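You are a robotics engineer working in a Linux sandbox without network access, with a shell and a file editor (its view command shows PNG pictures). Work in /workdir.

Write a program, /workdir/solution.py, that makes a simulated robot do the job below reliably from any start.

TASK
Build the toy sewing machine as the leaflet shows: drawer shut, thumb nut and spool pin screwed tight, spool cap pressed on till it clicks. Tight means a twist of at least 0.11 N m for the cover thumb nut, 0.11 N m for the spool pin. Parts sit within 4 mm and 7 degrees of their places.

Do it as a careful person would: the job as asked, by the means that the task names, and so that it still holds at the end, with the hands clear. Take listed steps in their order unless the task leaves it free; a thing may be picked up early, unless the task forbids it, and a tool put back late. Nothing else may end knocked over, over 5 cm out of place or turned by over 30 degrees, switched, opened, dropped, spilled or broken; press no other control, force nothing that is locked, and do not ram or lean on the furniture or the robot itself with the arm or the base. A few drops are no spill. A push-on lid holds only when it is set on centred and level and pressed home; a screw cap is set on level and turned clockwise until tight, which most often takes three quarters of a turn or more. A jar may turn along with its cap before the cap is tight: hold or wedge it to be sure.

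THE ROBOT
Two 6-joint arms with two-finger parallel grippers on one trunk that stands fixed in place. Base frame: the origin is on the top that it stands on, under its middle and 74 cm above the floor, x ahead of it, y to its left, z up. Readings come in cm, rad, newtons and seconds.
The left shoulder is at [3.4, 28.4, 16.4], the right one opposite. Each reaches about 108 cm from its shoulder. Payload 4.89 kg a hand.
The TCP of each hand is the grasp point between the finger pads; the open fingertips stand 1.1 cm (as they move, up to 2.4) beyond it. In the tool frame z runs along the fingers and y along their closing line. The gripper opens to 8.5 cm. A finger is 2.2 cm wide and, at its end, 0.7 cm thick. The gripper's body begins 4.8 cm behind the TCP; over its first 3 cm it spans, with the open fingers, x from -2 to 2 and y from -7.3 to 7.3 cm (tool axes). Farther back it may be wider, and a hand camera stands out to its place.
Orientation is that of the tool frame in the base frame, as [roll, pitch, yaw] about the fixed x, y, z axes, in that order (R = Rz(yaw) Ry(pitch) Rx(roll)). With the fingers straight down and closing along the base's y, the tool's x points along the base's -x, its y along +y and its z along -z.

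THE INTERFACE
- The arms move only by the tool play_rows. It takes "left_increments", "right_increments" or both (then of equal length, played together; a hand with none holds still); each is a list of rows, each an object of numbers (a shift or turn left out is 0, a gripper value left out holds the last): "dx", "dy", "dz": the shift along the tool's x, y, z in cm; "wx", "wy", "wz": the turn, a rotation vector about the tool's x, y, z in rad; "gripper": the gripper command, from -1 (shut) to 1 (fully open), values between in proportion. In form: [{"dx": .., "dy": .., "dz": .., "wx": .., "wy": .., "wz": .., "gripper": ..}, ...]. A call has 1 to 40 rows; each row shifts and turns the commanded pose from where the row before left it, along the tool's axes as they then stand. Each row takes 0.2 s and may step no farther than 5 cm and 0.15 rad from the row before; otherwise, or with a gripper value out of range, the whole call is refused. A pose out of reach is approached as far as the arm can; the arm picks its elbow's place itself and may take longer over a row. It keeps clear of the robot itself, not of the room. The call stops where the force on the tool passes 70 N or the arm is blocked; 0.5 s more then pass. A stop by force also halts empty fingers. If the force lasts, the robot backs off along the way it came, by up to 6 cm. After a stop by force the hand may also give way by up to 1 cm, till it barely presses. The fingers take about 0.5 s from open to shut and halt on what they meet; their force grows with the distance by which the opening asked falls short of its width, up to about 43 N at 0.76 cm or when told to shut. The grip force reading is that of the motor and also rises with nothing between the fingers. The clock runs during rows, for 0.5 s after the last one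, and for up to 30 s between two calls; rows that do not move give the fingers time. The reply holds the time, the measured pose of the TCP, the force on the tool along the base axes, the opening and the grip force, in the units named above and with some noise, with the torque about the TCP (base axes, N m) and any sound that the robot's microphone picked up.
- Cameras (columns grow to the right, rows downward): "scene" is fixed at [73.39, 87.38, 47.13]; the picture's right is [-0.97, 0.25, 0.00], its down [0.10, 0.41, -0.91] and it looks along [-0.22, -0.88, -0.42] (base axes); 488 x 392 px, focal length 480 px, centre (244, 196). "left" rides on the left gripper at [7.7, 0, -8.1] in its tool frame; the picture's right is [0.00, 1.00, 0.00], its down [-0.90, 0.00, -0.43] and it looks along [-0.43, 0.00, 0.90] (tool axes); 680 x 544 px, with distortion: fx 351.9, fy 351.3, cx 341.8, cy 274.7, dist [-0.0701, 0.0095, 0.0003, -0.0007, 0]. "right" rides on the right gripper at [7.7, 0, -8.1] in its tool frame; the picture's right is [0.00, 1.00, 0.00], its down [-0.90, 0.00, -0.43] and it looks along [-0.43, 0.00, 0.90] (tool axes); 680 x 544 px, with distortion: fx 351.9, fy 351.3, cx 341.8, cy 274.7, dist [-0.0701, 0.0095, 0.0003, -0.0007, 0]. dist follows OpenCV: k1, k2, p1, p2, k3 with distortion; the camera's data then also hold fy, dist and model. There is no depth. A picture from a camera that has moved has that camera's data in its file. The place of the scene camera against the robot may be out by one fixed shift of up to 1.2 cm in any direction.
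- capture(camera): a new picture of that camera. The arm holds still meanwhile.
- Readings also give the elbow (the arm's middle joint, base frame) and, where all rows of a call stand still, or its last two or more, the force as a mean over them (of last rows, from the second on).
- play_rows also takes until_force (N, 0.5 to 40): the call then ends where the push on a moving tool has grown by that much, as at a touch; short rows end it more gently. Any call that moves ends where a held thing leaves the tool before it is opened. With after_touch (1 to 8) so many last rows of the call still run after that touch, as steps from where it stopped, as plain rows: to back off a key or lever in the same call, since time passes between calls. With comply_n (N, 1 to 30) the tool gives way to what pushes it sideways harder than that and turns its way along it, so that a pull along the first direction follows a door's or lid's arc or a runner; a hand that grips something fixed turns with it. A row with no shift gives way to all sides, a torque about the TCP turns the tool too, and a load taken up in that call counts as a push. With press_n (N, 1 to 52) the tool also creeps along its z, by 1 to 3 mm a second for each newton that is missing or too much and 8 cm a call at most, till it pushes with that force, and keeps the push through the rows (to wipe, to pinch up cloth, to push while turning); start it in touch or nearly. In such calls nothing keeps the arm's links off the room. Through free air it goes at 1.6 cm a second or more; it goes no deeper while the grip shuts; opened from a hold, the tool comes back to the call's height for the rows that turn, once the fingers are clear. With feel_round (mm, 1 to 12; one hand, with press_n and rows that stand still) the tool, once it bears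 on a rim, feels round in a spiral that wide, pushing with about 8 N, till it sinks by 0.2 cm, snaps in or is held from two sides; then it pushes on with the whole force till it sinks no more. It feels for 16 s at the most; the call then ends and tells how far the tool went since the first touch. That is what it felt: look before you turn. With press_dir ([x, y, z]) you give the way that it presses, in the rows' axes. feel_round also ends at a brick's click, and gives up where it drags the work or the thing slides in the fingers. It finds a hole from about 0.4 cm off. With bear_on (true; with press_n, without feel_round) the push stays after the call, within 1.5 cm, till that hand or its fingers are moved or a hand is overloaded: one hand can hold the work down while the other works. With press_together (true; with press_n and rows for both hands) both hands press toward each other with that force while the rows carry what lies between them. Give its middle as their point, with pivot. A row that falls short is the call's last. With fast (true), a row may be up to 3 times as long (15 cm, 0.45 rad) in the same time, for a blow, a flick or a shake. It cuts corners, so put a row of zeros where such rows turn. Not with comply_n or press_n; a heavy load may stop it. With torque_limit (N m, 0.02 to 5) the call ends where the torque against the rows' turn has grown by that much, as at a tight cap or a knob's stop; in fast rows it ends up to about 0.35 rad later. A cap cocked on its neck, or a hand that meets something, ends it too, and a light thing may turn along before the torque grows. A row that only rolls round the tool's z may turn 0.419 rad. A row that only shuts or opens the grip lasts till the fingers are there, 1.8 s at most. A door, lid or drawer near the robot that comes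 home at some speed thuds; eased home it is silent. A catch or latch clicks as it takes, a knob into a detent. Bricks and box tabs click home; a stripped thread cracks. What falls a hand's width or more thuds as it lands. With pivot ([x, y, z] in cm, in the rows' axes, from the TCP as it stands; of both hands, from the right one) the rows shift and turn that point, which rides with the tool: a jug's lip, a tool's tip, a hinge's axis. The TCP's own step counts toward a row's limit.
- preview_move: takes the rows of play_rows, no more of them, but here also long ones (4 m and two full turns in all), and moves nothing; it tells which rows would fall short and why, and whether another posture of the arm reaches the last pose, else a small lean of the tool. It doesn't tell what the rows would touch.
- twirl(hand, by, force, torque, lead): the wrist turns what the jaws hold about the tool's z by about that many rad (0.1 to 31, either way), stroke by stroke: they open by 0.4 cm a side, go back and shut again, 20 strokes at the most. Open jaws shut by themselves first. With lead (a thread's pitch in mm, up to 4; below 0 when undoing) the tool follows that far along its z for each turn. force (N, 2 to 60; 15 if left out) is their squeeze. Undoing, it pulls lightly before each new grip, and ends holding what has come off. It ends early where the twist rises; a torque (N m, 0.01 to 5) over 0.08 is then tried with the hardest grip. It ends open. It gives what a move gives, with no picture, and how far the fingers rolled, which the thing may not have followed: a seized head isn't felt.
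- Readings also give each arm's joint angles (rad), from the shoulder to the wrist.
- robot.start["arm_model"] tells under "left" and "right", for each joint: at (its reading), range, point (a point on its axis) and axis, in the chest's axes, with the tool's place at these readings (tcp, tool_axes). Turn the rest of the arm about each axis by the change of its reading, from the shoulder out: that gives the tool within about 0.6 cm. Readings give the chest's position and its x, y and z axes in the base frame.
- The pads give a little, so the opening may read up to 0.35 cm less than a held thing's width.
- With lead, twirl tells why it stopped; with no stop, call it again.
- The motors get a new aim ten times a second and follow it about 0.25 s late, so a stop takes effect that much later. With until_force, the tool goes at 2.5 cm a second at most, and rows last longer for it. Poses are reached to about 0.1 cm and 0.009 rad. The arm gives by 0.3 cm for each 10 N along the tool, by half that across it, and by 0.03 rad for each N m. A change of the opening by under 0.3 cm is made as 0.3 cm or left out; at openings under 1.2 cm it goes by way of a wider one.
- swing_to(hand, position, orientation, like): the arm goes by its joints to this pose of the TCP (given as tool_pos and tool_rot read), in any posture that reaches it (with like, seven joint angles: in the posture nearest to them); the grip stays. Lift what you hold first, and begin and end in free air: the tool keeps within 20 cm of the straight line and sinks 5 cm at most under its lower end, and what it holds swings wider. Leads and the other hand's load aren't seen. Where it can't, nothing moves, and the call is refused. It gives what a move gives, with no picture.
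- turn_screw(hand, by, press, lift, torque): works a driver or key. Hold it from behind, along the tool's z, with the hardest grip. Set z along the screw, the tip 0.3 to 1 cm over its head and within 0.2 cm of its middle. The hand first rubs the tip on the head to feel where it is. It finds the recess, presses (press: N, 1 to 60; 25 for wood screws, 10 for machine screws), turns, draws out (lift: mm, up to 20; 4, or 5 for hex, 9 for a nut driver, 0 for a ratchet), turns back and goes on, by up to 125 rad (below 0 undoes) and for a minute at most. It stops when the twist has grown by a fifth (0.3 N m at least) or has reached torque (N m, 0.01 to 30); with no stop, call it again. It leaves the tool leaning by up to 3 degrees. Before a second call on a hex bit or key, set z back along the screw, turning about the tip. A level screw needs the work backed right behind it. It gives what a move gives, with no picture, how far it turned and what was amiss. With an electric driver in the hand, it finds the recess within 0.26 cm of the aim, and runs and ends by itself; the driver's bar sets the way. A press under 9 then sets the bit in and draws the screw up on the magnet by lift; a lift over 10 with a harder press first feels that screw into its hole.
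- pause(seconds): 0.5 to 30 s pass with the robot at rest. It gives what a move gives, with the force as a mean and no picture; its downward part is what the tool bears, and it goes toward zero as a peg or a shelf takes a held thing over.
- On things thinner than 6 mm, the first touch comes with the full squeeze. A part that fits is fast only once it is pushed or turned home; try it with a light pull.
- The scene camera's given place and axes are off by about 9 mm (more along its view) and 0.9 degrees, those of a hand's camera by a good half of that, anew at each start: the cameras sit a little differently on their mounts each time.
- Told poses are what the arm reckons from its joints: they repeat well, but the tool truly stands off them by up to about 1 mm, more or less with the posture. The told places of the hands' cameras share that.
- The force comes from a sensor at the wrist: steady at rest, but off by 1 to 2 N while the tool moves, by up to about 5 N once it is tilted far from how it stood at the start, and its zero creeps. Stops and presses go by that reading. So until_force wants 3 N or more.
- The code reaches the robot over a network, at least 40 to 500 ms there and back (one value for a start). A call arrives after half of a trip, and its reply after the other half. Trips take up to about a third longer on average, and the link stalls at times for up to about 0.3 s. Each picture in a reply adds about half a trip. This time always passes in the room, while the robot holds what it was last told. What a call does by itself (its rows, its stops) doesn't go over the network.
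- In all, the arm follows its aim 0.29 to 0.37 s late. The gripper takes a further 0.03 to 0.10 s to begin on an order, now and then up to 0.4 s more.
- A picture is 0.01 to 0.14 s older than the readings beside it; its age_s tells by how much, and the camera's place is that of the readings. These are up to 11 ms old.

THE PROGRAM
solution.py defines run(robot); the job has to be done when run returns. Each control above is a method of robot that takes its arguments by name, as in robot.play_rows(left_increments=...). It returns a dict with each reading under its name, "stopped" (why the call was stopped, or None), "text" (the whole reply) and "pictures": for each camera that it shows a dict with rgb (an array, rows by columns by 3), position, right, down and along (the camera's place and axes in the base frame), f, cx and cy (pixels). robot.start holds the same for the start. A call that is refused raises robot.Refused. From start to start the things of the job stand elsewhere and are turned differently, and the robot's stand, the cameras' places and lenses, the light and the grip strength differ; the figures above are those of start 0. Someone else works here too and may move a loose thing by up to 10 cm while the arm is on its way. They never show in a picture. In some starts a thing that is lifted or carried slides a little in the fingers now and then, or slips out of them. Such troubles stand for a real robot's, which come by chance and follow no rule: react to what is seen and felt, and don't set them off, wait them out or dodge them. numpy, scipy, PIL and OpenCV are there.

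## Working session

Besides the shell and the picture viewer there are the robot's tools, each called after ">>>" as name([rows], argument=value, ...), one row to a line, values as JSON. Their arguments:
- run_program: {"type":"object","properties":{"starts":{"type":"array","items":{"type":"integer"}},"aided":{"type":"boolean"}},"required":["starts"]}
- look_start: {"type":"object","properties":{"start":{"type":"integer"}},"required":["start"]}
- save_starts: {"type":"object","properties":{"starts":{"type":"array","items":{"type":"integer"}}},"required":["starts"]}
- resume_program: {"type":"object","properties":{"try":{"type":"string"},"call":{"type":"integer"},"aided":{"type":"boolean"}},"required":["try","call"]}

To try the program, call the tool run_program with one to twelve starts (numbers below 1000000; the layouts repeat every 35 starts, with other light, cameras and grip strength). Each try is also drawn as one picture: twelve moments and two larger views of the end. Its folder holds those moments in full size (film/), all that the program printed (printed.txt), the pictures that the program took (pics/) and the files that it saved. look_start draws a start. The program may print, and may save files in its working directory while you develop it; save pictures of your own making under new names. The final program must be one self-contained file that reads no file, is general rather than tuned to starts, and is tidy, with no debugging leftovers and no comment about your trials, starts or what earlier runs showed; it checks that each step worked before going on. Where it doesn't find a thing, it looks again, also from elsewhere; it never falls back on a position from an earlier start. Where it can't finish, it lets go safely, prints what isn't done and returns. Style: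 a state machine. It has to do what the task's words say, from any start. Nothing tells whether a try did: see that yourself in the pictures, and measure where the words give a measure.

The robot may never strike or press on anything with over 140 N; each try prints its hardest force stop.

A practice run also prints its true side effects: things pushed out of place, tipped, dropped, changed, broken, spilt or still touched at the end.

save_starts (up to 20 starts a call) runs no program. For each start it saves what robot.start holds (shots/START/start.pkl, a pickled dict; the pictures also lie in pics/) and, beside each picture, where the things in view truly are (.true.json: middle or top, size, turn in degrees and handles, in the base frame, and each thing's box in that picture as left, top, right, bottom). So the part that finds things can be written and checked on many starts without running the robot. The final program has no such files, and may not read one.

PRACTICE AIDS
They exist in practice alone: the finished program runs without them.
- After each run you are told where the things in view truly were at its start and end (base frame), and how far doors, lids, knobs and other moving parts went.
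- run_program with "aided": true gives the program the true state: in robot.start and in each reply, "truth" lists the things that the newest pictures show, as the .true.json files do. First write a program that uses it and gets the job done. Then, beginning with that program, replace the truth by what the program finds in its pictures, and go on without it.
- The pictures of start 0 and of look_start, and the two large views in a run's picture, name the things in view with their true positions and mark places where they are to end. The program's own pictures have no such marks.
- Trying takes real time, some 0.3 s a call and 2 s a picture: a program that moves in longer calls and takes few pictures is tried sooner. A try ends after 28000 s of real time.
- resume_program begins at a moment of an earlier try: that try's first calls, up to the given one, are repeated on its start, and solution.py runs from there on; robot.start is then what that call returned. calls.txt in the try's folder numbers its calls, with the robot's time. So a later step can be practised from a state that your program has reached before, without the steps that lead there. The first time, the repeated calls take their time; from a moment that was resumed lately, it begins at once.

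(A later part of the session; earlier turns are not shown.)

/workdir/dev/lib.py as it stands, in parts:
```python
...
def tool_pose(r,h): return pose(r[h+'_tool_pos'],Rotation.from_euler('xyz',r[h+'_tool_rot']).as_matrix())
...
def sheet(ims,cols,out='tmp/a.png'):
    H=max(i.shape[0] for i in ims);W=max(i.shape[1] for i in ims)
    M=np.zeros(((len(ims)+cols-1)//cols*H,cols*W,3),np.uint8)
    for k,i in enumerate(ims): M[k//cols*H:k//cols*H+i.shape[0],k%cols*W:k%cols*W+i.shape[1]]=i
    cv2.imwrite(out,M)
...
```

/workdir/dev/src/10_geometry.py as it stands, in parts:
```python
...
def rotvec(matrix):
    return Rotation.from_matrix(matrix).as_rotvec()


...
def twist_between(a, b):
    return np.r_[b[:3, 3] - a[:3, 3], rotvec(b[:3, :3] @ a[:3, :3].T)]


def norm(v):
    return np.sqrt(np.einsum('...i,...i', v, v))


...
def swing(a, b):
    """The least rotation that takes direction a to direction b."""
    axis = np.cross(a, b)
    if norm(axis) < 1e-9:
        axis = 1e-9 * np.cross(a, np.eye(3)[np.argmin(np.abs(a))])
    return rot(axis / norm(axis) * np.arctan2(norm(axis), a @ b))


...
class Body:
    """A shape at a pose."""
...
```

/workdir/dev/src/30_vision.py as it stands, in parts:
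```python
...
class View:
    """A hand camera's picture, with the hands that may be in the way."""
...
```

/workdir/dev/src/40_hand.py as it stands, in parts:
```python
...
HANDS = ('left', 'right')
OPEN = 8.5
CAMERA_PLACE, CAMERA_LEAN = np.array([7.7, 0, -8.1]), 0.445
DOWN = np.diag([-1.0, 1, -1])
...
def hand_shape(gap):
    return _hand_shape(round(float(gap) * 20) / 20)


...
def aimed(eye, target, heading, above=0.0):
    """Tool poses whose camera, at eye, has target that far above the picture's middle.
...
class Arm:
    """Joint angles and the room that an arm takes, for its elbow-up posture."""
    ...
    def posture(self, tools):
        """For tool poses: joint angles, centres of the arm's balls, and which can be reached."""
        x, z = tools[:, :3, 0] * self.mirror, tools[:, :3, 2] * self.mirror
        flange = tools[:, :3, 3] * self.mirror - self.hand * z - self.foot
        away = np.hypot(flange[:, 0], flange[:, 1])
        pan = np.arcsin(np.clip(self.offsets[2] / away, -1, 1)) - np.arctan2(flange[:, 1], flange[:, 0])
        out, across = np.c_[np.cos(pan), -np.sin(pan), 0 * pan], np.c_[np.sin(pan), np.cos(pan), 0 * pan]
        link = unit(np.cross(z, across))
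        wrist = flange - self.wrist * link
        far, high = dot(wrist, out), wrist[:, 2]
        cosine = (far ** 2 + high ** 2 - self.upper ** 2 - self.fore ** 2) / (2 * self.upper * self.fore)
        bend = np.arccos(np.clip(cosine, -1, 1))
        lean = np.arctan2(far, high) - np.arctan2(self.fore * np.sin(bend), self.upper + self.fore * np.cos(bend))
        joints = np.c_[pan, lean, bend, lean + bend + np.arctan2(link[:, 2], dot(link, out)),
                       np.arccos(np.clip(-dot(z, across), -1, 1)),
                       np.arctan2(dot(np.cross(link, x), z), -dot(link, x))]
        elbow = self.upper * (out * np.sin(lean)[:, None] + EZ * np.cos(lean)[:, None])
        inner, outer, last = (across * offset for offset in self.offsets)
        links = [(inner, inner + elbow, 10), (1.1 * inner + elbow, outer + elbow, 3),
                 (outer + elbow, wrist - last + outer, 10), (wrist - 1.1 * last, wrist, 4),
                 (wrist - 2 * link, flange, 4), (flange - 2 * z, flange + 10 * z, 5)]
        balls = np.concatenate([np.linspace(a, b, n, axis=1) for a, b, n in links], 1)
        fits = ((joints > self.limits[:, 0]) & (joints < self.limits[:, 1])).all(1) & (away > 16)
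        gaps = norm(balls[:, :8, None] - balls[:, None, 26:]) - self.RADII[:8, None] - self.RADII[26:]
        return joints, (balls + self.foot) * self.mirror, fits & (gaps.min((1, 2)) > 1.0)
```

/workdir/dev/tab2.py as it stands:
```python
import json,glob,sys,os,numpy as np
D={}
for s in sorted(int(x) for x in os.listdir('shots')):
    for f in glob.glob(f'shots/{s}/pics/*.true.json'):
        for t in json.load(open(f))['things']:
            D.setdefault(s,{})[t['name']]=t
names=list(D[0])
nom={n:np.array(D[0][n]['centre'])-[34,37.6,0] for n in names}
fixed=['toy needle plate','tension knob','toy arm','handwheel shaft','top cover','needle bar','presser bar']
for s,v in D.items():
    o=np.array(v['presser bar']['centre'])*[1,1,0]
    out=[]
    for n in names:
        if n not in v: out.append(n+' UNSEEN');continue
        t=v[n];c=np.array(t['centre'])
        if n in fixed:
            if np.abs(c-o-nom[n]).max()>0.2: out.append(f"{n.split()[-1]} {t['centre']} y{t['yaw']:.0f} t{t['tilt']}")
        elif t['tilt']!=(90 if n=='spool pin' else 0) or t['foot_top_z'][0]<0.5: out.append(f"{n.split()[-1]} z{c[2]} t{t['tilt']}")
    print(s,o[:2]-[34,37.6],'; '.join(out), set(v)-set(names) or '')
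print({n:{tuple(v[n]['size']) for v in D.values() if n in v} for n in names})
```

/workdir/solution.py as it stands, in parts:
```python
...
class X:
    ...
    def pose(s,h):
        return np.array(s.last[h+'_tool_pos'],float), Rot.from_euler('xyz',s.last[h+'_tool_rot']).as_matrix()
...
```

View /workdir/start0/pics/000_scene.png

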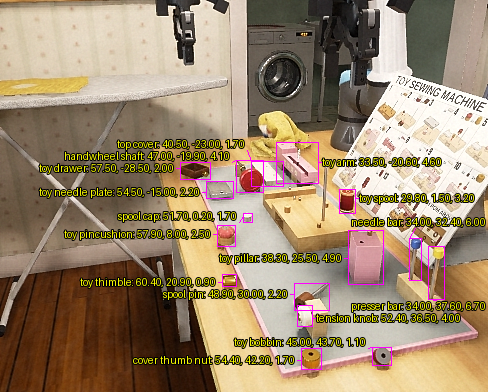

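```bash
cd /workdir && ls tmp runs/005_start9 shots/3 shots/3/pics && python3 dev/tab2.py | head -150
```

```text
runs/005_start9:
calls.txt
film
film.png
he_left.npy
he_right.npy
log.pkl
pics
printed.txt
solution.py
v

shots/3:
pics
start.pkl

shots/3/pics:
000_left.json
000_left.png
000_left.true.json
000_right.json
000_right.png
000_right.true.json
000_scene.json
000_scene.png
000_scene.true.json

tmp:
a.png
b.png
fit9.pkl
0 [0. 0.] bobbin z1.1 t43; thimble z0.9 t89 
1 [  5. -15.] arm [28.6, -42.9, 3.4] y147 t12 
2 [5. 0.] spool z1.5 t90 
3 [  5. -10.] pillar z2.5 t90; arm [30.6, -34.7, 3.5] y154 t12; spool z1.5 t90; nut z1.2 t29 
4 [5. 0.] arm [32.2, -26.8, 3.2] y-63 t4; cover [44.1, -21.1, 1.7] y96 t0; spool z1.5 t90; pin z1.2 t90 
5 [  5. -15.] drawer z1.7 t14; thimble z0.9 t89; arm [29.5, -40.7, 3.5] y141 t13; shaft [55.2, -46.1, 2.2] y-58 t11; spool z1.5 t90; nut z1.3 t40 
6 [5. 0.] thimble z0.9 t89; arm [35.6, -19.9, 4.6] y90 t0; shaft [62.5, -1.6, 2.7] y-90 t16 
7 [5. 0.] arm [38.3, -23.3, 4.6] y69 t0; shaft [65.0, -2.2, 2.2] y-149 t17; cover [48.2, -22.5, 1.7] y-91 t0 
8 [ 5. -5.] drawer z1.7 t16; arm [29.8, -36.0, 3.5] y-166 t12; spool z1.5 t90 
9 [5. 0.] drawer z1.8 t12 
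10 [ 5. -5.] thimble z1.0 t90 
11 [  5. -15.] pincushion z2.0 t24; arm [28.3, -36.6, 3.4] y175 t11; spool z1.5 t90 
12 [ 5. -5.] drawer z1.7 t13; bobbin z1.0 t90; thimble z0.9 t89; arm [38.0, -29.5, 4.6] y87 t0 
13 [ 5. -5.] bobbin z1.2 t44; shaft [64.9, -1.8, 2.2] y-169 t17; spool z1.5 t90 
14 [5. 0.] cover [45.4, -20.4, 1.7] y-88 t0; pin z1.3 t89 
15 [  5. -10.] nut z1.3 t35 
16 [5. 5.] drawer z2.1 t14; bobbin z1.2 t42; pillar z2.5 t90; shaft [61.8, -29.2, 1.7] y32 t14; cover [48.2, -16.5, 1.7] y-94 t0; spool z1.5 t90 
17 [5. 0.] nut z1.2 t28 
18 [5. 0.] thimble z0.9 t89; spool z1.5 t90 
19 [5. 5.] drawer z1.8 t18; thimble z0.9 t89 
20 [5. 0.] pincushion z2.0 t26; nut z1.3 t33 
21 [5. 5.] pincushion z1.6 t89; spool z1.5 t90 
22 [  5. -10.] drawer z2.0 t14; arm [43.7, -30.0, 3.9] y85 t8; shaft [61.5, -37.1, 2.2] y-10 t6; cover [30.5, -37.5, 0.7] y-96 t0; nut z1.2 t30; pin z2.3 t89 
23 [  5. -10.] drawer z1.9 t17; spool z1.5 t90 
{'toy drawer': {(4.9, 7.5, 2.0)}, 'toy bobbin': {(2.1, 2.0, 1.2)}, 'toy needle plate': {(7.6, 4.8, 0.9)}, 'toy thimble': {(1.9, 1.9, 2.2)}, 'toy pincushion': {(3.3, 3.3, 3.0)}, 'toy pillar': {(5.0, 4.2, 7.8)}, 'tension knob': {(2.8, 2.8, 3.0)}, 'toy arm': {(19.2, 4.2, 7.1)}, 'handwheel shaft': {(14.0, 5.6, 5.6)}, 'top cover': {(14.0, 4.2, 1.4)}, 'needle bar': {(1.4, 1.4, 9.9)}, 'presser bar': {(1.4, 1.4, 11.3)}, 'toy spool': {(3.1, 2.9, 4.4)}, 'cover thumb nut': {(2.5, 2.4, 1.4)}, 'spool pin': {(2.5, 2.5, 7.4)}, 'spool cap': {(1.8, 1.8, 1.4)}}
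```

```bash
cd /workdir && cat dev/mont.py && python3 dev/mont.py tmp/a.png 4 1 0 $(for i in 1 3 5 7 8 11 13 16 21 22 23 4; do echo shots/$i/pics/000_scene.png; done) && python3 -c "
import pickle
s=pickle.load(open('shots/3/start.pkl','rb'))
print(s.keys()); print(s['arm_model']); print({k:v for k,v in s['pictures']['scene'].items() if k!='rgb'})
for i in range(24):
    s=pickle.load(open(f'shots/{i}/start.pkl','rb'))
    print(i,s['left_tool_pos'],s['left_tool_rot'],s['right_tool_pos'],s['right_tool_rot'],s['chest position'],s['pictures']['scene']['position'], s['arm_model']['left']['point'][0])
"
```

```text
import sys,cv2,numpy as np
# mont.py out cols scale rot files...
out=sys.argv[1];cols=int(sys.argv[2]);sc=float(sys.argv[3]);rot=int(sys.argv[4])
ims=[]
for f in sys.argv[5:]:
    crop=None
    if ':' in f: f,c=f.split(':');crop=list(map(int,c.split(',')))
    im=cv2.imread(f)
    if crop: im=im[crop[1]:crop[3],crop[0]:crop[2]]
    if rot: im=cv2.rotate(im,cv2.ROTATE_180)
    im=cv2.resize(im,None,fx=sc,fy=sc,interpolation=cv2.INTER_CUBIC if sc>1 else cv2.INTER_AREA)
    t='/'.join(f.split('/')[-3::2])[-26:]
    cv2.putText(im,t,(3,13),0,0.45,(0,0,0),3);cv2.putText(im,t,(3,13),0,0.45,(0,255,255),1)
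    ims.append(im)
H=max(i.shape[0] for i in ims);W=max(i.shape[1] for i in ims)
rows=(len(ims)+cols-1)//cols
M=np.zeros((rows*H,cols*W,3),np.uint8)
for k,i in enumerate(ims): M[k//cols*H:k//cols*H+i.shape[0],k%cols*W:k%cols*W+i.shape[1]]=i
cv2.imwrite(out,M)
dict_keys(['stopped', 'text', 'time', 'left_tool_pos', 'left_tool_rot', 'left_wrist_force', 'left_moment', 'left_finger_gap', 'left_grasp_force', 'left_joint angles', 'left_elbow', 'right_tool_pos', 'right_tool_rot', 'right_wrist_force', 'right_moment', 'right_finger_gap', 'right_grasp_force', 'right_joint angles', 'right_elbow', 'chest position', 'chest axes', 'pictures', 'arm_model'])
{'left': {'at': [0.09652, 0.20036, 0.00017, 1.51477, 1.71601, 1.57062, 0.09669], 'range': [[-2.96706, 2.96706], [-1.65806, 1.95477], [0.0, 0.0], [0.03491, 2.86234], [-1.15192, 4.76475], [-2.96706, 2.96706], [-3.05433, 3.05433]], 'point': [[6.0, 42.0, 0.0], [4.67, 28.26, 0.0], [4.67, 28.26, 0.0], [14.35, 40.49, 41.65], [52.96, 36.75, 36.02], [51.74, 24.11, 36.02], [61.7, 23.15, 26.03]], 'axis': [[0.0, 0.0, -1.0], [0.0963, 0.9953, 0.0], [0.0, 0.0, 0.0], [0.0963, 0.9953, 0.0], [-0.0963, -0.9953, 0.0], [0.9954, -0.0963, 0.0008], [-0.0008, 0.0002, 1.0]], 'slides': [False, False, False, False, False, False, False], 'tcp': [61.71, 23.14, 11.82], 'tool_axes': [[-1.0, -0.0003, -0.0008], [-0.0003, 1.0, -0.0002], [0.0008, -0.0002, -1.0]]}, 'right': {'at': [-0.14783, 0.05445, 0.00017, 1.59436, 1.65038, 1.57376, -0.14853], 'range': [[-2.96706, 2.96706], [-1.65806, 1.95477], [0.0, 0.0], [0.03491, 2.86234], [-1.15192, 4.76475], [-2.96706, 2.96706], [-3.05433, 3.05433]], 'point': [[6.0, -42.0, 0.0], [8.03, -28.35, 0.0], [8.03, -28.35, 0.0], [8.39, -41.65, 42.44], [47.05, -47.4, 39.38], [48.92, -34.84, 39.38], [58.82, -36.35, 29.4]], 'axis': [[0.0, 0.0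, 1.0], [0.1473, 0.9891, 0.0], [0.0, 0.0, 0.0], [0.1473, 0.9891, 0.0], [-0.1473, -0.9891, 0.0], [-0.9891, 0.1473, -0.0014], [0.001, -0.0031, -1.0]], 'slides': [False, False, False, False, False, False, False], 'tcp': [58.83, -36.39, 15.19], 'tool_axes': [[-1.0, -0.0007, -0.001], [-0.0007, 1.0, -0.0031], [0.001, -0.0031, -1.0]]}}
{'position': array([100.53,  68.78,  41.67]), 'right': array([-0.8547,  0.5192,  0.    ]), 'down': array([ 0.1867,  0.3074, -0.9331]), 'along': array([-0.4844, -0.7975, -0.3597]), 'f': 457.2, 'cx': 244.0, 'cy': 196.0, 'age_s': 0.04}
0 [42.37, 21.33, 33.69] [3.142, 0.0, 3.141] [60.01, -18.49, 32.03] [-3.141, -0.002, 3.14] [0.0, 0.0, 16.39] [73.39 87.38 47.13] [6.0, 42.0, 0.0]
1 [59.58, 19.65, 29.09] [-3.142, 0.0, 3.142] [40.66, -24.48, 33.0] [3.141, 0.0, -3.141] [0.0, -0.01, 16.41] [113.8   52.57  44.06] [6.0, 42.0, 0.0]
2 [47.45, 29.95, 34.21] [3.141, -0.002, -3.142] [53.76, -15.84, 34.38] [3.141, 0.0, 3.141] [-0.01, 0.0, 16.4] [106.3   73.04  42.21] [6.0, 42.0, 0.0]
3 [61.7, 23.18, 28.22] [-3.142, 0.0, -3.142] [58.86, -36.36, 31.6] [-3.138, 0.002, -3.14] [-0.01, 0.0, 16.41] [100.53  68.78  41.67] [6.0, 42.0, 0.0]
4 [38.61, 27.58, 35.49] [3.142, 0.0, 3.142] [53.45, -17.17, 35.77] [3.141, 0.0, -3.141] [-0.0, -0.01, 16.42] [111.53  66.    46.1 ] [6.0, 42.0, 0.0]
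5 [61.79, 21.96, 30.26] [-3.142, 0.0, -3.141] [43.79, -18.23, 27.39] [-3.142, 0.0, -3.138] [-0.01, -0.0, 16.39] [82.59 73.06 45.62] [6.0, 42.0, 0.0]
6 [39.56, 26.1, 28.14] [-3.14, 0.0, 3.14] [55.06, -10.73, 28.71] [3.14, 0.0, 3.141] [-0.02, 0.0, 16.4] [ 89.28 -75.49  39.43] [6.0, 42.0, 0.0]
7 [50.84, 23.76, 34.37] [-3.141, 0.0, 3.142] [59.92, -20.4, 30.05] [3.142, 0.0, 3.141] [-0.0, 0.01, 16.41] [125.54 -83.95  62.94] [6.0, 42.0, 0.0]
8 [48.99, 27.33, 26.36] [-3.142, -0.002, 3.141] [52.91, -18.63, 36.74] [3.14, 0.0, 3.142] [0.02, 0.0, 16.38] [76.56 83.22 39.13] [6.0, 42.0, 0.0]
9 [46.65, 31.25, 26.6] [-3.14, 0.002, 3.141] [61.83, -23.6, 26.38] [-3.141, 0.002, -3.142] [0.01, -0.01, 16.41] [109.06  62.58  53.15] [6.0, 42.0, 0.0]
10 [55.76, 34.67, 33.38] [-3.141, 0.0, -3.141] [54.21, -14.2, 25.94] [3.141, -0.002, 3.141] [-0.02, 0.02, 16.4] [100.83  76.83  36.99] [6.0, 42.0, 0.0]
11 [63.95, 10.18, 25.85] [-3.141, 0.0, 3.142] [56.02, -40.53, 31.07] [3.14, 0.002, 3.142] [0.0, -0.01, 16.39] [127.7   84.49  68.52] [6.0, 42.0, 0.0]
12 [54.94, 11.38, 30.64] [-3.141, 0.0, -3.142] [60.93, -27.45, 28.98] [-3.142, 0.0, -3.139] [-0.0, -0.0, 16.39] [111.41 -71.09  38.06] [6.0, 42.0, 0.0]
13 [49.27, 26.85, 33.16] [3.141, 0.0, -3.142] [52.89, -18.72, 30.78] [-3.141, 0.0, 3.141] [-0.01, 0.01, 16.41] [ 92.57 111.31  60.2 ] [6.0, 42.0, 0.0]
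14 [57.47, 37.56, 29.4] [3.141, 0.0, -3.14] [54.8, -12.09, 32.37] [-3.142, 0.0, -3.142] [0.02, -0.01, 16.39] [115.12 104.2   51.97] [6.0, 42.0, 0.0]
15 [50.94, 23.57, 28.92] [3.142, 0.0, -3.14] [56.7, -22.43, 30.25] [3.14, -0.002, 3.141] [-0.0, 0.01, 16.4] [99.75 69.29 37.93] [6.0, 42.0, 0.0]
16 [25.72, 29.12, 35.68] [3.14, 0.0, -3.141] [55.75, -6.57, 31.57] [-3.141, 0.0, 3.141] [-0.01, 0.02, 16.4] [123.46 -53.81  33.97] [6.0, 42.0, 0.0]
17 [49.79, 25.9, 29.72] [-3.141, 0.0, -3.142] [46.67, -8.59, 36.35] [3.138, 0.002, -3.142] [-0.0, 0.01, 16.4] [ 95.92 -68.69  41.56] [6.0, 42.0, 0.0]
18 [68.65, 40.19, 26.76] [3.142, 0.0, 3.142] [52.94, -18.56, 34.31] [3.142, 0.0, 3.142] [-0.01, -0.01, 16.41] [ 89.2  -75.73  37.37] [6.0, 42.0, 0.0]
19 [45.47, 32.89, 32.03] [3.141, 0.002, -3.14] [55.78, -5.46, 30.58] [3.136, 0.0, 3.138] [0.03, -0.0, 16.41] [113.54 -53.79  51.38] [6.0, 42.0, 0.0]
20 [63.25, 29.46, 31.56] [-3.141, 0.0, -3.142] [53.13, -18.03, 34.91] [-3.142, 0.0, 3.141] [-0.0, -0.01, 16.4] [82.05 92.23 38.9 ] [6.0, 42.0, 0.0]
21 [50.14, 40.71, 35.04] [3.142, 0.002, -3.141] [54.94, -11.34, 32.47] [3.14, 0.002, 3.14] [-0.01, -0.01, 16.4] [ 80.47 -70.81  38.68] [6.0, 42.0, 0.0]
22 [63.25, 35.14, 33.98] [3.141, -0.002, 3.141] [54.26, -14.16, 35.48] [3.141, 0.0, -3.141] [0.02, -0.0, 16.39] [ 68.29 120.46  42.1 ] [6.0, 42.0, 0.0]
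23 [54.29, 13.99, 32.97] [-3.142, 0.0, -3.14] [51.69, -37.0, 30.98] [3.141, 0.0, -3.14] [0.0, -0.01, 16.4] [122.91 -99.05  69.1 ] [6.0, 42.0, 0.0]
```

View /workdir/tmp/a.png

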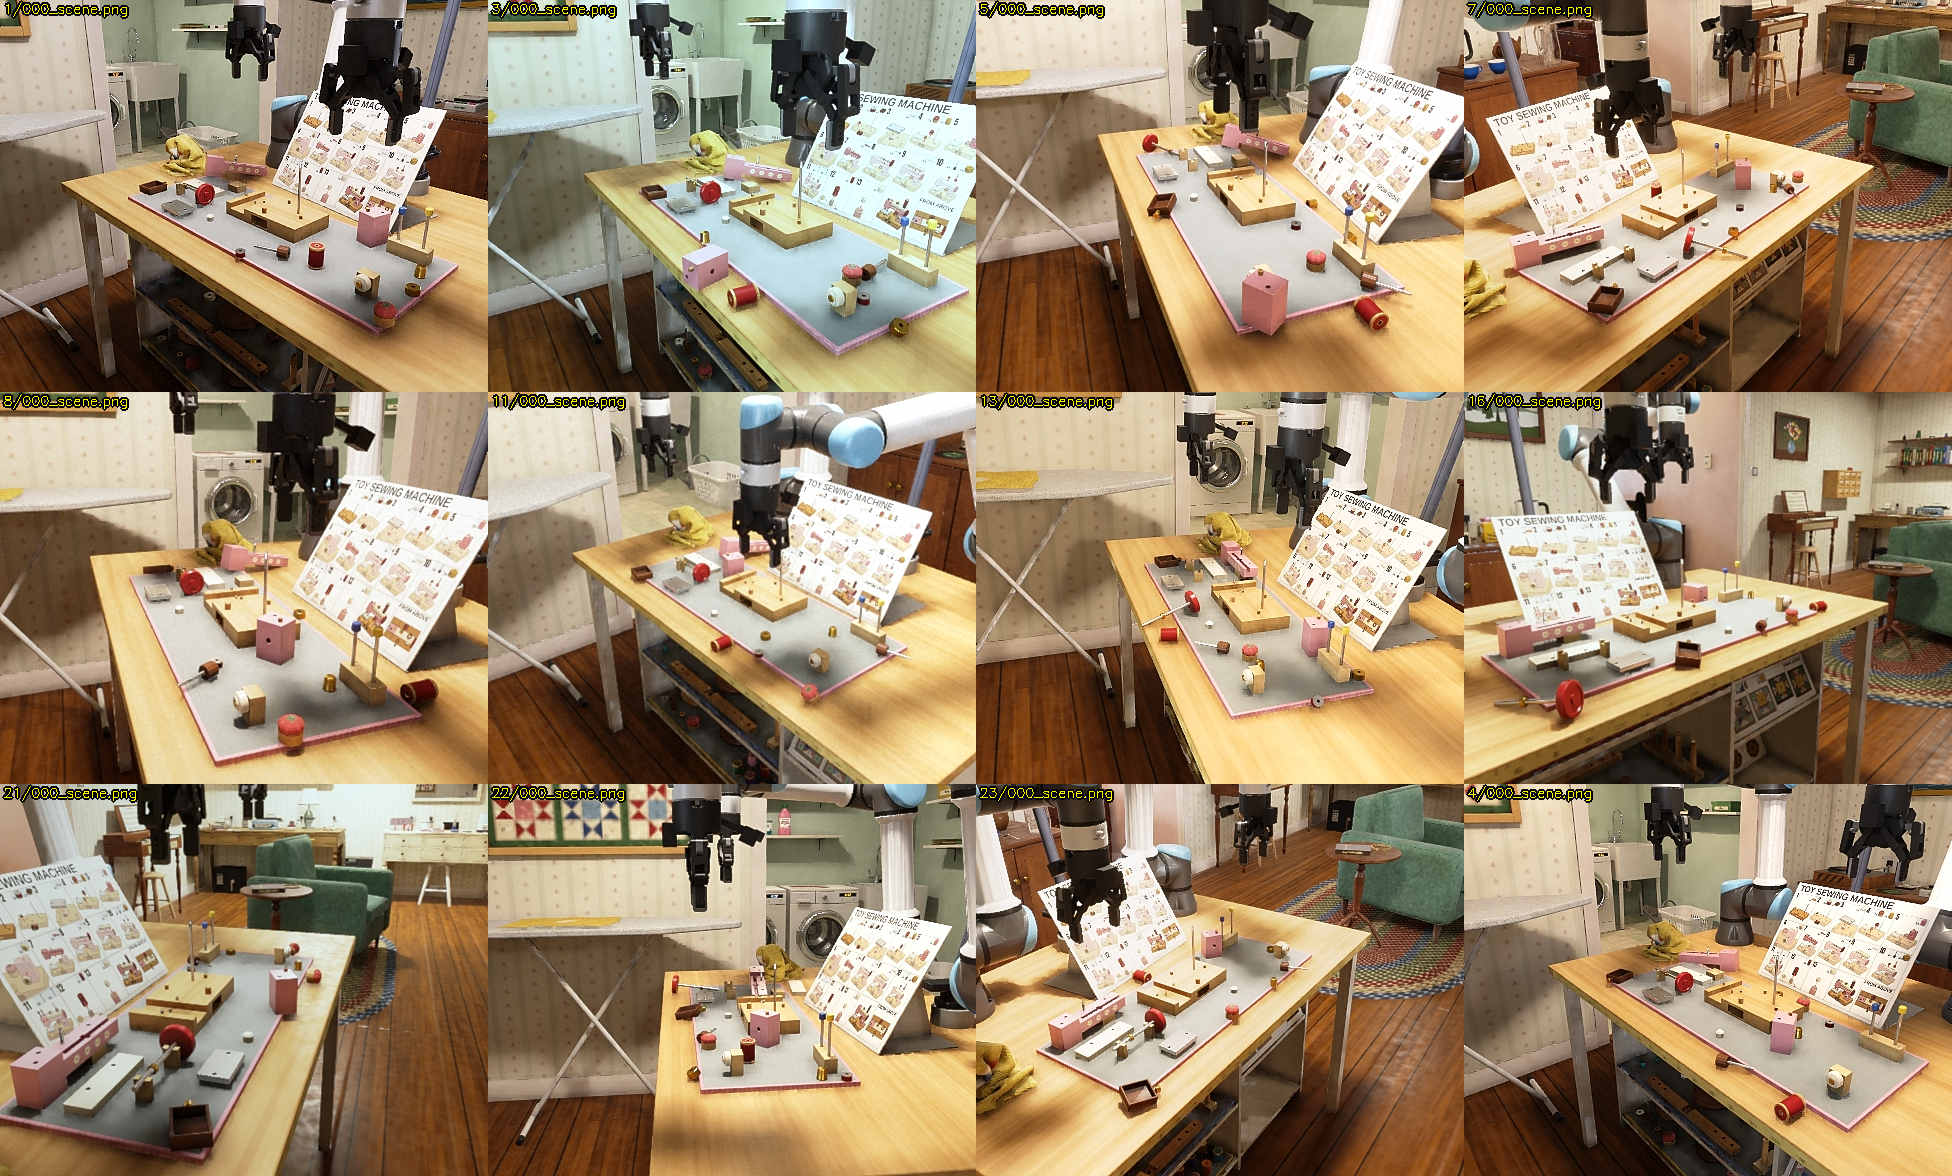

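```bash
cd /workdir && df -h . | tail -1 && du -sh runs/* && ls runs/005_start9/pics | head -12 && head -20 runs/005_start9/calls.txt && cat runs/005_start9/pics/$(ls runs/005_start9/pics | grep json | sed -n 8p) | head -c 1200
```

```text
/dev/vda        252G  1.8G   80G   3% /
1.4M	runs/002_start1
19M	runs/004_start0
198M	runs/005_start9
5.8M	runs/006_start1
43M	runs/007_start1
000_left.json
000_left.png
000_right.json
000_right.png
000_scene.json
000_scene.png
004_right.json
004_right.png
006_right.json
006_right.png
009_right.json
009_right.png
1 2.0 s play_rows
2 5.4 s play_rows
3 5.6 s capture
4 9.3 s play_rows
5 9.6 s capture
6 18.0 s play_rows
7 18.2 s capture
8 21.9 s play_rows
9 22.1 s capture
10 26.8 s play_rows
11 27.0 s capture
12 32.4 s play_rows
13 32.6 s capture
14 38.0 s play_rows
15 38.2 s capture
16 43.6 s play_rows
17 43.8 s capture
18 48.6 s play_rows
19 48.8 s capture
20 55.5 s play_rows
{"position": [63.38, -33.82, 17.77], "right": [-0.0027, 1.0, -0.0031], "down": [1.0, 0.0027, 0.0009], "along": [0.0009, -0.0031, -1.0], "f": 351.9, "cx": 341.8, "cy": 274.7, "fy": 351.3, "dist": [-0.0701, 0.0095, 0.0003, -0.0007, 0], "model": "radial", "age_s": 0.035}
```

```bash
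cd /workdir && cat >> dev/src/40_hand.py <<'EOF'
    def between(self, start, end, step=4.5):
        """Tool poses, a row apart, that lead from start to end inside the wrist's range."""
        ends = np.array([start, end])
        joints = self.posture(ends)[0]
        leans = rotvec([swing(-EZ, tool[:3, 2]) for tool in ends])
        level = rot(-leans) @ ends[:, :3, :3] @ DOWN
        yaws = np.arctan2(level[:, 1, 0], level[:, 0, 0])
        yaws += 2 * np.pi * np.round((self.side * (joints[:, 5] - joints[:, 0]) - yaws) / (2 * np.pi))
        count = 1 + int(norm(end[:3, 3] - start[:3, 3]) / step)
        while True:
            place, lean, yaw = (np.linspace(*a, count + 1) for a in (ends[:, :3, 3], leans, yaws[:, None] * EZ))
            axes = rot(lean) @ rot(yaw) @ DOWN
            if norm(rotvec(inv(axes[:-1]) @ axes[1:])).max() < min(0.14, 0.1 * step):
                return pose(place, axes)[1:]
            count += 1


class Rig:
    """The robot's controls, in terms of poses and openings."""

    def __init__(self, robot):
        self.robot, self.reading = robot, robot.start
        self.arms = {h: Arm(robot.start['arm_model'][h], robot.start['chest position']) for h in HANDS}
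        self.mounts = {h: np.zeros(6) for h in HANDS}

    def tool(self, hand):
        turn = Rotation.from_euler('xyz', self.reading[f'{hand}_tool_rot'])
        return pose(self.reading[f'{hand}_tool_pos'], turn.as_matrix())

    def gap(self, hand):
        return min(max(self.reading[f'{hand}_finger_gap'], 0), OPEN)

    def force(self, hand):
        return np.array(self.reading.get(f'{hand}_mean force', self.reading[f'{hand}_wrist_force']))

    def body(self, hand):
        return Body(hand_shape(self.gap(hand)), self.tool(hand))

    def call(self, control, **arguments):
        self.reading = getattr(self.robot, control)(**arguments)
        return self.reading['stopped']

    def follow(self, hand, tools, still=0, gap=None, **options):
        """Lead a hand through tool poses.  Gives why it stopped, or None."""
        tools = np.array([self.tool(hand), *tools])
        rows = [dict(zip(('dx', 'dy', 'dz', 'wx', 'wy', 'wz'), map(float, [*s[:3, 3], *rotvec(s[:3, :3])])))
                for s in inv(tools[:-1]) @ tools[1:]] + [{} for _ in range(still)]
        if gap is not None:
            rows[0]['gripper'] = float(np.clip(2 * gap / OPEN - 1, -1, 1))
        for first in range(0, len(rows), 40):
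            if self.call('play_rows', **{f'{hand}_increments': rows[first:first + 40]}, **options):
                break
        return self.reading['stopped']

    def look(self, hand):
        picture = self.robot.capture(camera=hand)['pictures'][hand]
        return View(picture, self.mounts[hand], [self.body(h) for h in HANDS])


EOF
python3 - <<'EOF'
import re
p='/workdir/dev/src/40_hand.py'
s=open(p).read()
s=s.replace("(gaps.min((1, 2)) > 1.0)\n\n\n    def between","(gaps.min((1, 2)) > 1.0)\n\n    def between")
open(p,'w').write(s)
EOF
cat > dev/shim.py <<'EOF'


# ---- development shim
import pickle as _pickle, time as _time, traceback as _tb
_run = run
def _strip(r):
    r = dict(r)
    r['pictures'] = {c: {k: v for k, v in p.items() if k != 'rgb'} for c, p in (r.get('pictures') or {}).items()}
    return r
class _Logger:
    def __init__(s, robot):
        s._r = robot; s.start = robot.start; s.Refused = robot.Refused; s.log = [('start', {}, _strip(robot.start))]
    def __getattr__(s, name):
        def f(**k):
            try:
                r = getattr(s._r, name)(**k)
            except s.Refused as e:
                s.log.append((name, k, {'refused': str(e)})); raise
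            s.log.append((name, k, _strip(r)))
            return r
        return f
def run(robot):
    global _LOG
    _LOG = _Logger(robot)
    try:
        _run(_LOG)
    except Exception:
        print(_tb.format_exc()[-1500:])
    finally:
        _pickle.dump(_LOG.log, open('log.pkl', 'wb'))
        if _NOTES: open('notes.txt', 'w').write('\n'.join(_NOTES))
        if _KEPT: _pickle.dump(_KEPT, open('kept.pkl', 'wb'))
        print('calls', len(_LOG.log), 'cpu', round(_time.process_time()))
_NOTES = []; _KEPT = []
np.set_printoptions(precision=3, suppress=True, linewidth=200)
def dbg(*a):
    _NOTES.append(f'[{len(_LOG.log) - 1} {_time.process_time():.0f}s] ' + ' '.join(f'{x:.3f}' if isinstance(x, (float, np.floating)) else str(x) for x in a))
def dbg_keep(tag, data):
    _KEPT.append((len(_LOG.log) - 1, tag, _pickle.loads(_pickle.dumps(data))))
EOF
cat > dev/x_survey.py <<'EOF'
def stand(hand, x, y, z, yaw=0.0, lean=(0, 0)):
    side = 1 if hand == 'left' else -1
    return pose([x, side * y, z], rot([side * lean[1], -lean[0], 0]) @ rot(EZ * side * yaw) @ DOWN)
SURVEY = [(52, 22, 31, -1.57, (0, 0)), (49, 4, 30, -0.5, (0, 0)), (52, 28, 30, 0.2, (0, 0.1)), (46, 28, 30, 1.57, (0, 0)),
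          (58, 28, 30, 2.6, (0, 0)), (56, 8, 31, 2.55, (-0.15, 0)), (48, 26, 34, 2.9, (-0.3, 0))]
def run(robot):
    rig = Rig(robot)
    def go(h, t):
        way = rig.arms[h].between(rig.tool(h), t)
        st = rig.follow(h, way, still=1)
        dbg(h, st, twist_between(rig.tool(h), t), rig.arms[h].posture(t[None])[0], rig.force(h))
    for h in HANDS: go(h, stand(h, 48, 28, 36))
    for h in HANDS:
        for s in SURVEY:
            go(h, stand(h, *s)); rig.look(h)
        if h == 'left': go(h, stand(h, 48, 28, 40, 2.9))
EOF
cat > dev/mk.sh <<'EOF'
#!/bin/bash
# mk.sh [extra files]: development build
cd /workdir && cat dev/src/*.py "$@" dev/shim.py > solution.py && python3 -m py_compile solution.py && wc -l solution.py
EOF
chmod +x dev/mk.sh; dev/mk.sh dev/x_survey.py; python3 - <<'EOF'
import sys;sys.path.insert(0,'/workdir')
from solution import *
import pickle
np.set_printoptions(precision=2,suppress=True)
s=pickle.load(open('shots/3/start.pkl','rb'))
class R: start=s
rig=Rig(R)
for h in HANDS:
    t0=rig.tool(h)
    for q in SURVEY:
        t=stand(h,*q);w=rig.arms[h].between(t0,t);j,b,f=rig.arms[h].posture(w)
        print(h,len(w),j[-1],f.all(),put(t,CAMERA_PLACE[None]),t[:3,2],np.abs(np.diff(j,axis=0)).max());t0=t
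t=aimed(np.array([50,0,30.]),[60,0,0],EX);print(t, t[:3,:3]@[-0.43,0,0.9])
EOF
```

```text
762 solution.py
left 12 [ 0.14 -0.02  1.68  1.67  1.57 -1.43] True [[51.99 29.7  39.1 ]] [ 0.  0. -1.] 0.12762238608769225
left 8 [ 0.49  0.16  1.52  1.68  1.57 -0.01] True [[42.24  7.69 38.1 ]] [ 0.  0. -1.] 0.1799480361378185
left 6 [ 0.06 -0.05  1.74  1.68  1.67  0.27] True [[44.45 25.67 37.91]] [ 0.   0.1 -1. ] 0.07656903826464129
left 10 [ 0.01 -0.21  1.88  1.67  1.57  1.58] True [[45.99 20.3  38.1 ]] [ 0.  0. -1.] 0.1324563560925982
left 8 [0.01 0.08 1.61 1.69 1.57 2.61] True [[64.6  24.03 38.1 ]] [ 0.  0. -1.] 0.12840831684328968
left 5 [0.35 0.31 1.27 1.44 1.52 2.9 ] True [[63.53  3.71 38.05]] [-0.15  0.   -0.99] 0.0852546833776966
left 5 [0.05 0.03 1.51 1.24 1.56 2.95] True [[57.54 24.16 39.53]] [-0.3   0.   -0.96] 0.06879478726529953
right 12 [ 0.14 -0.02  1.68  1.67  1.57 -1.43] True [[ 51.99 -29.7   39.1 ]] [ 0.  0. -1.] 0.108705054174071
right 8 [ 0.49  0.16  1.52  1.68  1.57 -0.01] True [[42.24 -7.69 38.1 ]] [ 0.  0. -1.] 0.1799494951427405
right 6 [ 0.06 -0.05  1.74  1.68  1.67  0.27] True [[ 44.45 -25.67  37.91]] [ 0.  -0.1 -1. ] 0.0765723888411542
right 10 [ 0.01 -0.21  1.88  1.67  1.57  1.58] True [[ 45.99 -20.3   38.1 ]] [ 0.  0. -1.] 0.13245553236236834
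right 8 [0.01 0.08 1.61 1.69 1.57 2.61] True [[ 64.6  -24.03  38.1 ]] [ 0.  0. -1.] 0.12841110350662133
right 5 [0.35 0.31 1.27 1.44 1.52 2.9 ] True [[63.53 -3.71 38.05]] [-0.15  0.   -0.99] 0.08522055318403865
right 5 [0.05 0.03 1.51 1.24 1.56 2.95] True [[ 57.54 -24.16  39.53]] [-0.3   0.   -0.96] 0.06879990105744943
[[-0.99  0.   -0.12 56.65]
 [ 0.    1.    0.    0.  ]
 [ 0.12  0.   -0.99 21.01]
 [ 0.    0.    0.    1.  ]] [ 0.32  0.   -0.95]
```

>>> run_program(starts=[0,3,5,16], aided=true)

```text
start 0: the program ran to its end; ended at 52 s after 31 calls; force stops 0; side effects: none; picture: runs/008_start0/film.png
truly, at the start (base frame, cm): toy drawer middle [57.5, -28.5, 2.0], turned -148.0 degrees; toy bobbin middle [45.0, 43.7, 1.1], turned 23.0 degrees; toy needle plate middle [54.5, -15.0, 2.2], turned 90.0 degrees; toy thimble middle [60.4, 20.9, 0.9], turned 81.0 degrees; toy pincushion middle [57.9, 8.0, 2.5], turned -75.0 degrees; toy pillar middle [38.3, 25.5, 4.9], turned -106.0 degrees; tension knob middle [52.4, 36.5, 4.0], turned 90.0 degrees; toy arm middle [33.5, -20.6, 4.6], turned 90.0 degrees; handwheel shaft middle [47.0, -19.9, 4.1], turned 90.0 degrees; top cover middle [40.5, -23.0, 1.7], turned 90.0 degrees; needle bar middle [34.0, 32.4, 6.0], turned 90.0 degrees; presser bar middle [34.0, 37.6, 6.7], turned 90.0 degrees; toy spool middle [29.8, 1.5, 3.2], turned -108.0 degrees; cover thumb nut middle [54.4, 42.2, 1.7], turned -131.0 degrees; spool pin middle [48.9, 30.0, 2.2], turned 123.0 degrees; spool cap middle [51.7, 0.2, 1.7], turned -78.0 degrees
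truly, at the end (base frame, cm): toy drawer middle [57.5, -28.5, 2.0], turned -148.0 degrees; toy bobbin middle [45.0, 43.7, 1.1], turned 23.0 degrees; toy needle plate middle [54.5, -15.0, 2.2], turned 90.0 degrees; toy thimble middle [60.4, 20.9, 0.9], turned 81.0 degrees; toy pincushion middle [57.9, 8.0, 2.5], turned -75.0 degrees; toy pillar middle [38.3, 25.5, 4.9], turned -106.0 degrees; tension knob middle [52.4, 36.5, 4.0], turned 90.0 degrees; toy arm middle [33.5, -20.6, 4.6], turned 90.0 degrees; handwheel shaft middle [47.0, -19.9, 4.1], turned 90.0 degrees; top cover middle [40.5, -23.0, 1.7], turned 90.0 degrees; needle bar middle [34.0, 32.4, 6.0], turned 90.0 degrees; presser bar middle [34.0, 37.6, 6.7], turned 90.0 degrees; toy spool middle [29.8, 1.5, 3.2], turned -108.0 degrees; cover thumb nut middle [54.4, 42.2, 1.7], turned -131.0 degrees; spool pin middle [48.9, 30.0, 2.2], turned 123.0 degrees; spool cap middle [51.7, 0.2, 1.7], turned -78.0 degrees
calls 32 cpu 1

start 3: the program ran to its end; ended at 42 s after 31 calls; force stops 0; side effects: none; picture: runs/008_start3/film.png
truly, at the start (base frame, cm): toy drawer middle [61.6, -37.4, 2.0], turned -3.0 degrees; toy bobbin middle [52.1, 26.6, 1.6], turned 107.0 degrees; toy needle plate middle [59.5, -25.0, 2.2], turned 90.0 degrees; toy thimble middle [63.0, -5.8, 2.1], turned -67.0 degrees; toy pincushion middle [49.4, 21.3, 2.5], turned -30.0 degrees; toy pillar middle [69.3, 6.0, 2.5], turned 9.0 degrees; tension knob middle [57.4, 26.5, 4.0], turned 90.0 degrees; toy arm middle [30.6, -34.7, 3.5], turned 154.0 degrees; handwheel shaft middle [52.0, -29.9, 4.1], turned 90.0 degrees; top cover middle [45.5, -33.0, 1.7], turned 90.0 degrees; needle bar middle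 [39.0, 22.4, 6.0], turned 90.0 degrees; presser bar middle [39.0, 27.6, 6.7], turned 90.0 degrees; toy spool middle [67.4, 15.9, 1.5], turned -98.0 degrees; cover thumb nut middle [52.8, 34.1, 1.2], turned 5.0 degrees; spool pin middle [43.7, 21.2, 2.2], turned 103.0 degrees; spool cap middle [54.6, -11.9, 1.7], turned -53.0 degrees
truly, at the end (base frame, cm): toy drawer middle [61.6, -37.4, 2.0], turned -3.0 degrees; toy bobbin middle [52.1, 26.6, 1.6], turned 107.0 degrees; toy needle plate middle [59.5, -25.0, 2.2], turned 90.0 degrees; toy thimble middle [63.0, -5.8, 2.1], turned -67.0 degrees; toy pincushion middle [49.4, 21.3, 2.5], turned -30.0 degrees; toy pillar middle [69.3, 6.0, 2.5], turned 9.0 degrees; tension knob middle [57.4, 26.5, 4.0], turned 90.0 degrees; toy arm middle [30.6, -34.7, 3.5], turned 154.0 degrees; handwheel shaft middle [52.0, -29.9, 4.1], turned 90.0 degrees; top cover middle [45.5, -33.0, 1.7], turned 90.0 degrees; needle bar middle [39.0, 22.4, 6.0], turned 90.0 degrees; presser bar middle [39.0, 27.6, 6.7], turned 90.0 degrees; toy spool middle [67.4, 15.9, 1.5], turned -98.0 degrees; cover thumb nut middle [52.8, 34.1, 1.2], turned 5.0 degrees; spool pin middle [43.7, 21.2, 2.2], turned 103.0 degrees; spool cap middle [54.6, -11.9, 1.7], turned -53.0 degrees
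calls 32 cpu 1

start 5: the program ran to its end; ended at 42 s after 31 calls; force stops 0; side effects: none; picture: runs/008_start5/film.png
truly, at the start (base frame, cm): toy drawer middle [64.7, -12.2, 1.7], turned 148.0 degrees; toy bobbin middle [41.7, 5.2, 1.6], turned 145.0 degrees; toy needle plate middle [59.5, -30.0, 2.2], turned 90.0 degrees; toy thimble middle [32.9, -3.4, 0.9], turned 88.0 degrees; toy pincushion middle [45.2, 18.4, 2.5], turned -127.0 degrees; toy pillar middle [59.1, 27.4, 4.9], turned -57.0 degrees; tension knob middle [57.4, 21.5, 4.0], turned 90.0 degrees; toy arm middle [29.5, -40.7, 3.5], turned 141.0 degrees; handwheel shaft middle [55.2, -46.1, 2.2], turned -58.0 degrees; top cover middle [45.5, -38.0, 1.7], turned 90.0 degrees; needle bar middle [39.0, 17.4, 6.0], turned 90.0 degrees; presser bar middle [39.0, 22.6, 6.7], turned 90.0 degrees; toy spool middle [44.1, 31.9, 1.5], turned 179.0 degrees; cover thumb nut middle [33.8, 12.1, 1.3], turned 143.0 degrees; spool pin middle [38.6, 28.3, 2.2], turned -142.0 degrees; spool cap middle [56.8, -14.1, 1.7], turned -8.0 degrees
truly, at the end (base frame, cm): toy drawer middle [64.7, -12.2, 1.7], turned 148.0 degrees; toy bobbin middle [41.7, 5.2, 1.6], turned 145.0 degrees; toy needle plate middle [59.5, -30.0, 2.2], turned 90.0 degrees; toy thimble middle [32.9, -3.4, 0.9], turned 88.0 degrees; toy pincushion middle [45.2, 18.4, 2.5], turned -127.0 degrees; toy pillar middle [59.1, 27.4, 4.9], turned -57.0 degrees; toy arm middle [29.5, -40.7, 3.5], turned 141.0 degrees; handwheel shaft middle [55.2, -46.1, 2.2], turned -58.0 degrees; top cover middle [45.5, -38.0, 1.7], turned 90.0 degrees; needle bar middle [39.0, 17.4, 6.0], turned 90.0 degrees; presser bar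 middle [39.0, 22.6, 6.7], turned 90.0 degrees; toy spool middle [44.1, 31.9, 1.5], turned 179.0 degrees; cover thumb nut middle [33.8, 12.1, 1.3], turned 143.0 degrees; spool pin middle [38.6, 28.3, 2.2], turned -142.0 degrees; spool cap middle [56.8, -14.1, 1.7], turned -8.0 degrees; toy machine bed middle [45.5, -10.0, 8.8], turned 90.0 degrees
calls 32 cpu 1

start 16: the program ran to its end; ended at 43 s after 31 calls; force stops 0; side effects: none; picture: runs/008_start16/film.png
truly, at the start (base frame, cm): toy drawer middle [63.4, 0.8, 2.1], turned -131.0 degrees; toy bobbin middle [33.8, 28.8, 1.2], turned 46.0 degrees; toy needle plate middle [59.5, -10.0, 2.2], turned 90.0 degrees; toy thimble middle [41.7, 45.9, 2.1], turned 95.0 degrees; toy pincushion middle [63.4, 35.9, 2.5], turned -135.0 degrees; toy pillar middle [28.8, 34.4, 2.5], turned -33.0 degrees; tension knob middle [57.4, 41.5, 4.0], turned 90.0 degrees; toy arm middle [38.5, -15.6, 4.6], turned 90.0 degrees; handwheel shaft middle [61.8, -29.2, 1.7], turned 32.0 degrees; top cover middle [48.2, -16.5, 1.7], turned -94.0 degrees; needle bar middle [39.0, 37.4, 6.0], turned 90.0 degrees; presser bar middle [39.0, 42.6, 6.7], turned 90.0 degrees; toy spool middle [61.8, 51.0, 1.5], turned 170.0 degrees; cover thumb nut middle [34.6, 5.4, 1.7], turned 51.0 degrees; spool pin middle [62.0, 26.4, 2.2], turned -156.0 degrees; spool cap middle [59.0, 17.2, 1.7], turned -158.0 degrees
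truly, at the end (base frame, cm): toy drawer middle [63.4, 0.8, 2.1], turned -131.0 degrees; toy bobbin middle [33.8, 28.8, 1.2], turned 46.0 degrees; toy needle plate middle [59.5, -10.0, 2.2], turned 90.0 degrees; toy thimble middle [41.7, 45.9, 2.1], turned 95.0 degrees; toy pincushion middle [63.4, 35.9, 2.5], turned -135.0 degrees; toy pillar middle [28.8, 34.4, 2.5], turned -33.0 degrees; tension knob middle [57.4, 41.5, 4.0], turned 90.0 degrees; toy arm middle [38.5, -15.6, 4.6], turned 90.0 degrees; handwheel shaft middle [61.8, -29.2, 1.7], turned 32.0 degrees; top cover middle [48.2, -16.5, 1.7], turned -94.0 degrees; needle bar middle [39.0, 37.4, 6.0], turned 90.0 degrees; presser bar middle [39.0, 42.6, 6.7], turned 90.0 degrees; toy spool middle [61.8, 51.0, 1.5], turned 170.0 degrees; cover thumb nut middle [34.6, 5.4, 1.7], turned 51.0 degrees; spool pin middle [62.0, 26.4, 2.2], turned -156.0 degrees; spool cap middle [59.0, 17.2, 1.7], turned -158.0 degrees
calls 32 cpu 1
```

```bash
cd /workdir && cat >> dev/lib.py <<'EOF'
def load_log(run):
    L=pickle.load(open(run+'/log.pkl','rb'))
    files=sorted(f for f in glob.glob(run+'/pics/*.png'))
    files.sort(key=lambda f:int(os.path.basename(f).split('_')[0]))
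    q={c:[f for f in files if f.endswith(c+'.png')] for c in('left','right','scene')}
    for name,k,r in L:
        for c,p in r.get('pictures',{}).items(): p['file']=q[c].pop(0) if q[c] else None
    return L
def with_rgb(p): return dict(p,rgb=np.ascontiguousarray(cv2.imread(p['file'])[:,:,::-1]))
def log_views(run,mounts=None,calls=None):
    L=load_log(run);mounts=mounts or {h:np.zeros(6) for h in HANDS};V=[];last=L[0][2]
    for i,(name,k,r) in enumerate(L):
        if 'left_tool_pos' in r: last=r
        if name=='capture' and k['camera']!='scene' and (calls is None or i in calls):
            v=View(with_rgb(r['pictures'][k['camera']]),mounts[k['camera']],[Body(hand_shape(min(8.5,max(0,last[h+'_finger_gap']))),tool_pose(last,h)) for h in HANDS]);v.call=i;v.hand=k['camera'];V.append(v)
    return L,V,mounts
def dbg(*a): print(*[f'{x:.3f}' if isinstance(x,(float,np.floating)) else x for x in a])
def dbg_keep(*a): pass
EOF
python3 - <<'EOF'
import sys;sys.path.insert(0,'dev')
from lib import *
for s in (0,3,5,16):
    L,V,m=log_views(f'runs/008_start{s}')
    T={}
    for n,k,r in L:
        for t in r.get('truth') or []: T[t['name']]=t
    print(s,[ {k:v for k,v in t.items() if k!='box'} for n,t in T.items() if not any(w in n for w in 'drawer bobbin plate thimble pincushion pillar knob arm shaft cover bar spool'.split())])
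    if s==5: sheet([cv2.resize(v.rgb[:,:,::-1],None,fx=.7,fy=.7,interpolation=cv2.INTER_AREA) for v in V],4)
EOF
head -5 runs/008_start5/notes.txt
```

```text
0 []
3 []
5 [{'name': 'toy machine bed', 'centre': [45.5, -10.0, 8.8], 'size': [22.0, 12.0, 15.6], 'yaw': 90.0, 'tilt': 0, 'foot_top_z': [1.0, 16.6]}]
16 [{'name': 'toy machine bed', 'centre': [45.5, 10.0, 8.8], 'size': [22.0, 12.0, 15.6], 'yaw': 90.0, 'tilt': 0, 'foot_top_z': [1.0, 16.6]}]
[1 0s] left None [ 0.05   0.     0.07   0.002  0.002 -0.001] [[ 0.014 -0.164  1.687  1.523  1.571  0.014]] [-0.1 -0.1 -0.1]
[2 0s] right None [ 0.04   0.01   0.03  -0.002 -0.    -0.004] [[ 0.014 -0.164  1.687  1.523  1.571  0.014]] [-0.3  0.3  0. ]
[3 0s] left None [ 0.04  -0.05  -0.05   0.002  0.004  0.001] [[ 0.14  -0.016  1.681  1.665  1.571 -1.43 ]] [-0.5  0.1  0.3]
[5 1s] left None [ 0.03   0.02  -0.05  -0.004 -0.006  0.007] [[ 0.488  0.161  1.516  1.677  1.571 -0.012]] [-0.3  0.2  0. ]
[7 1s] left None [ 0.13   0.     0.07   0.001  0.001 -0.004] [[ 0.065 -0.046  1.737  1.685  1.671  0.265]] [-0.2  0.5  0. ]
```

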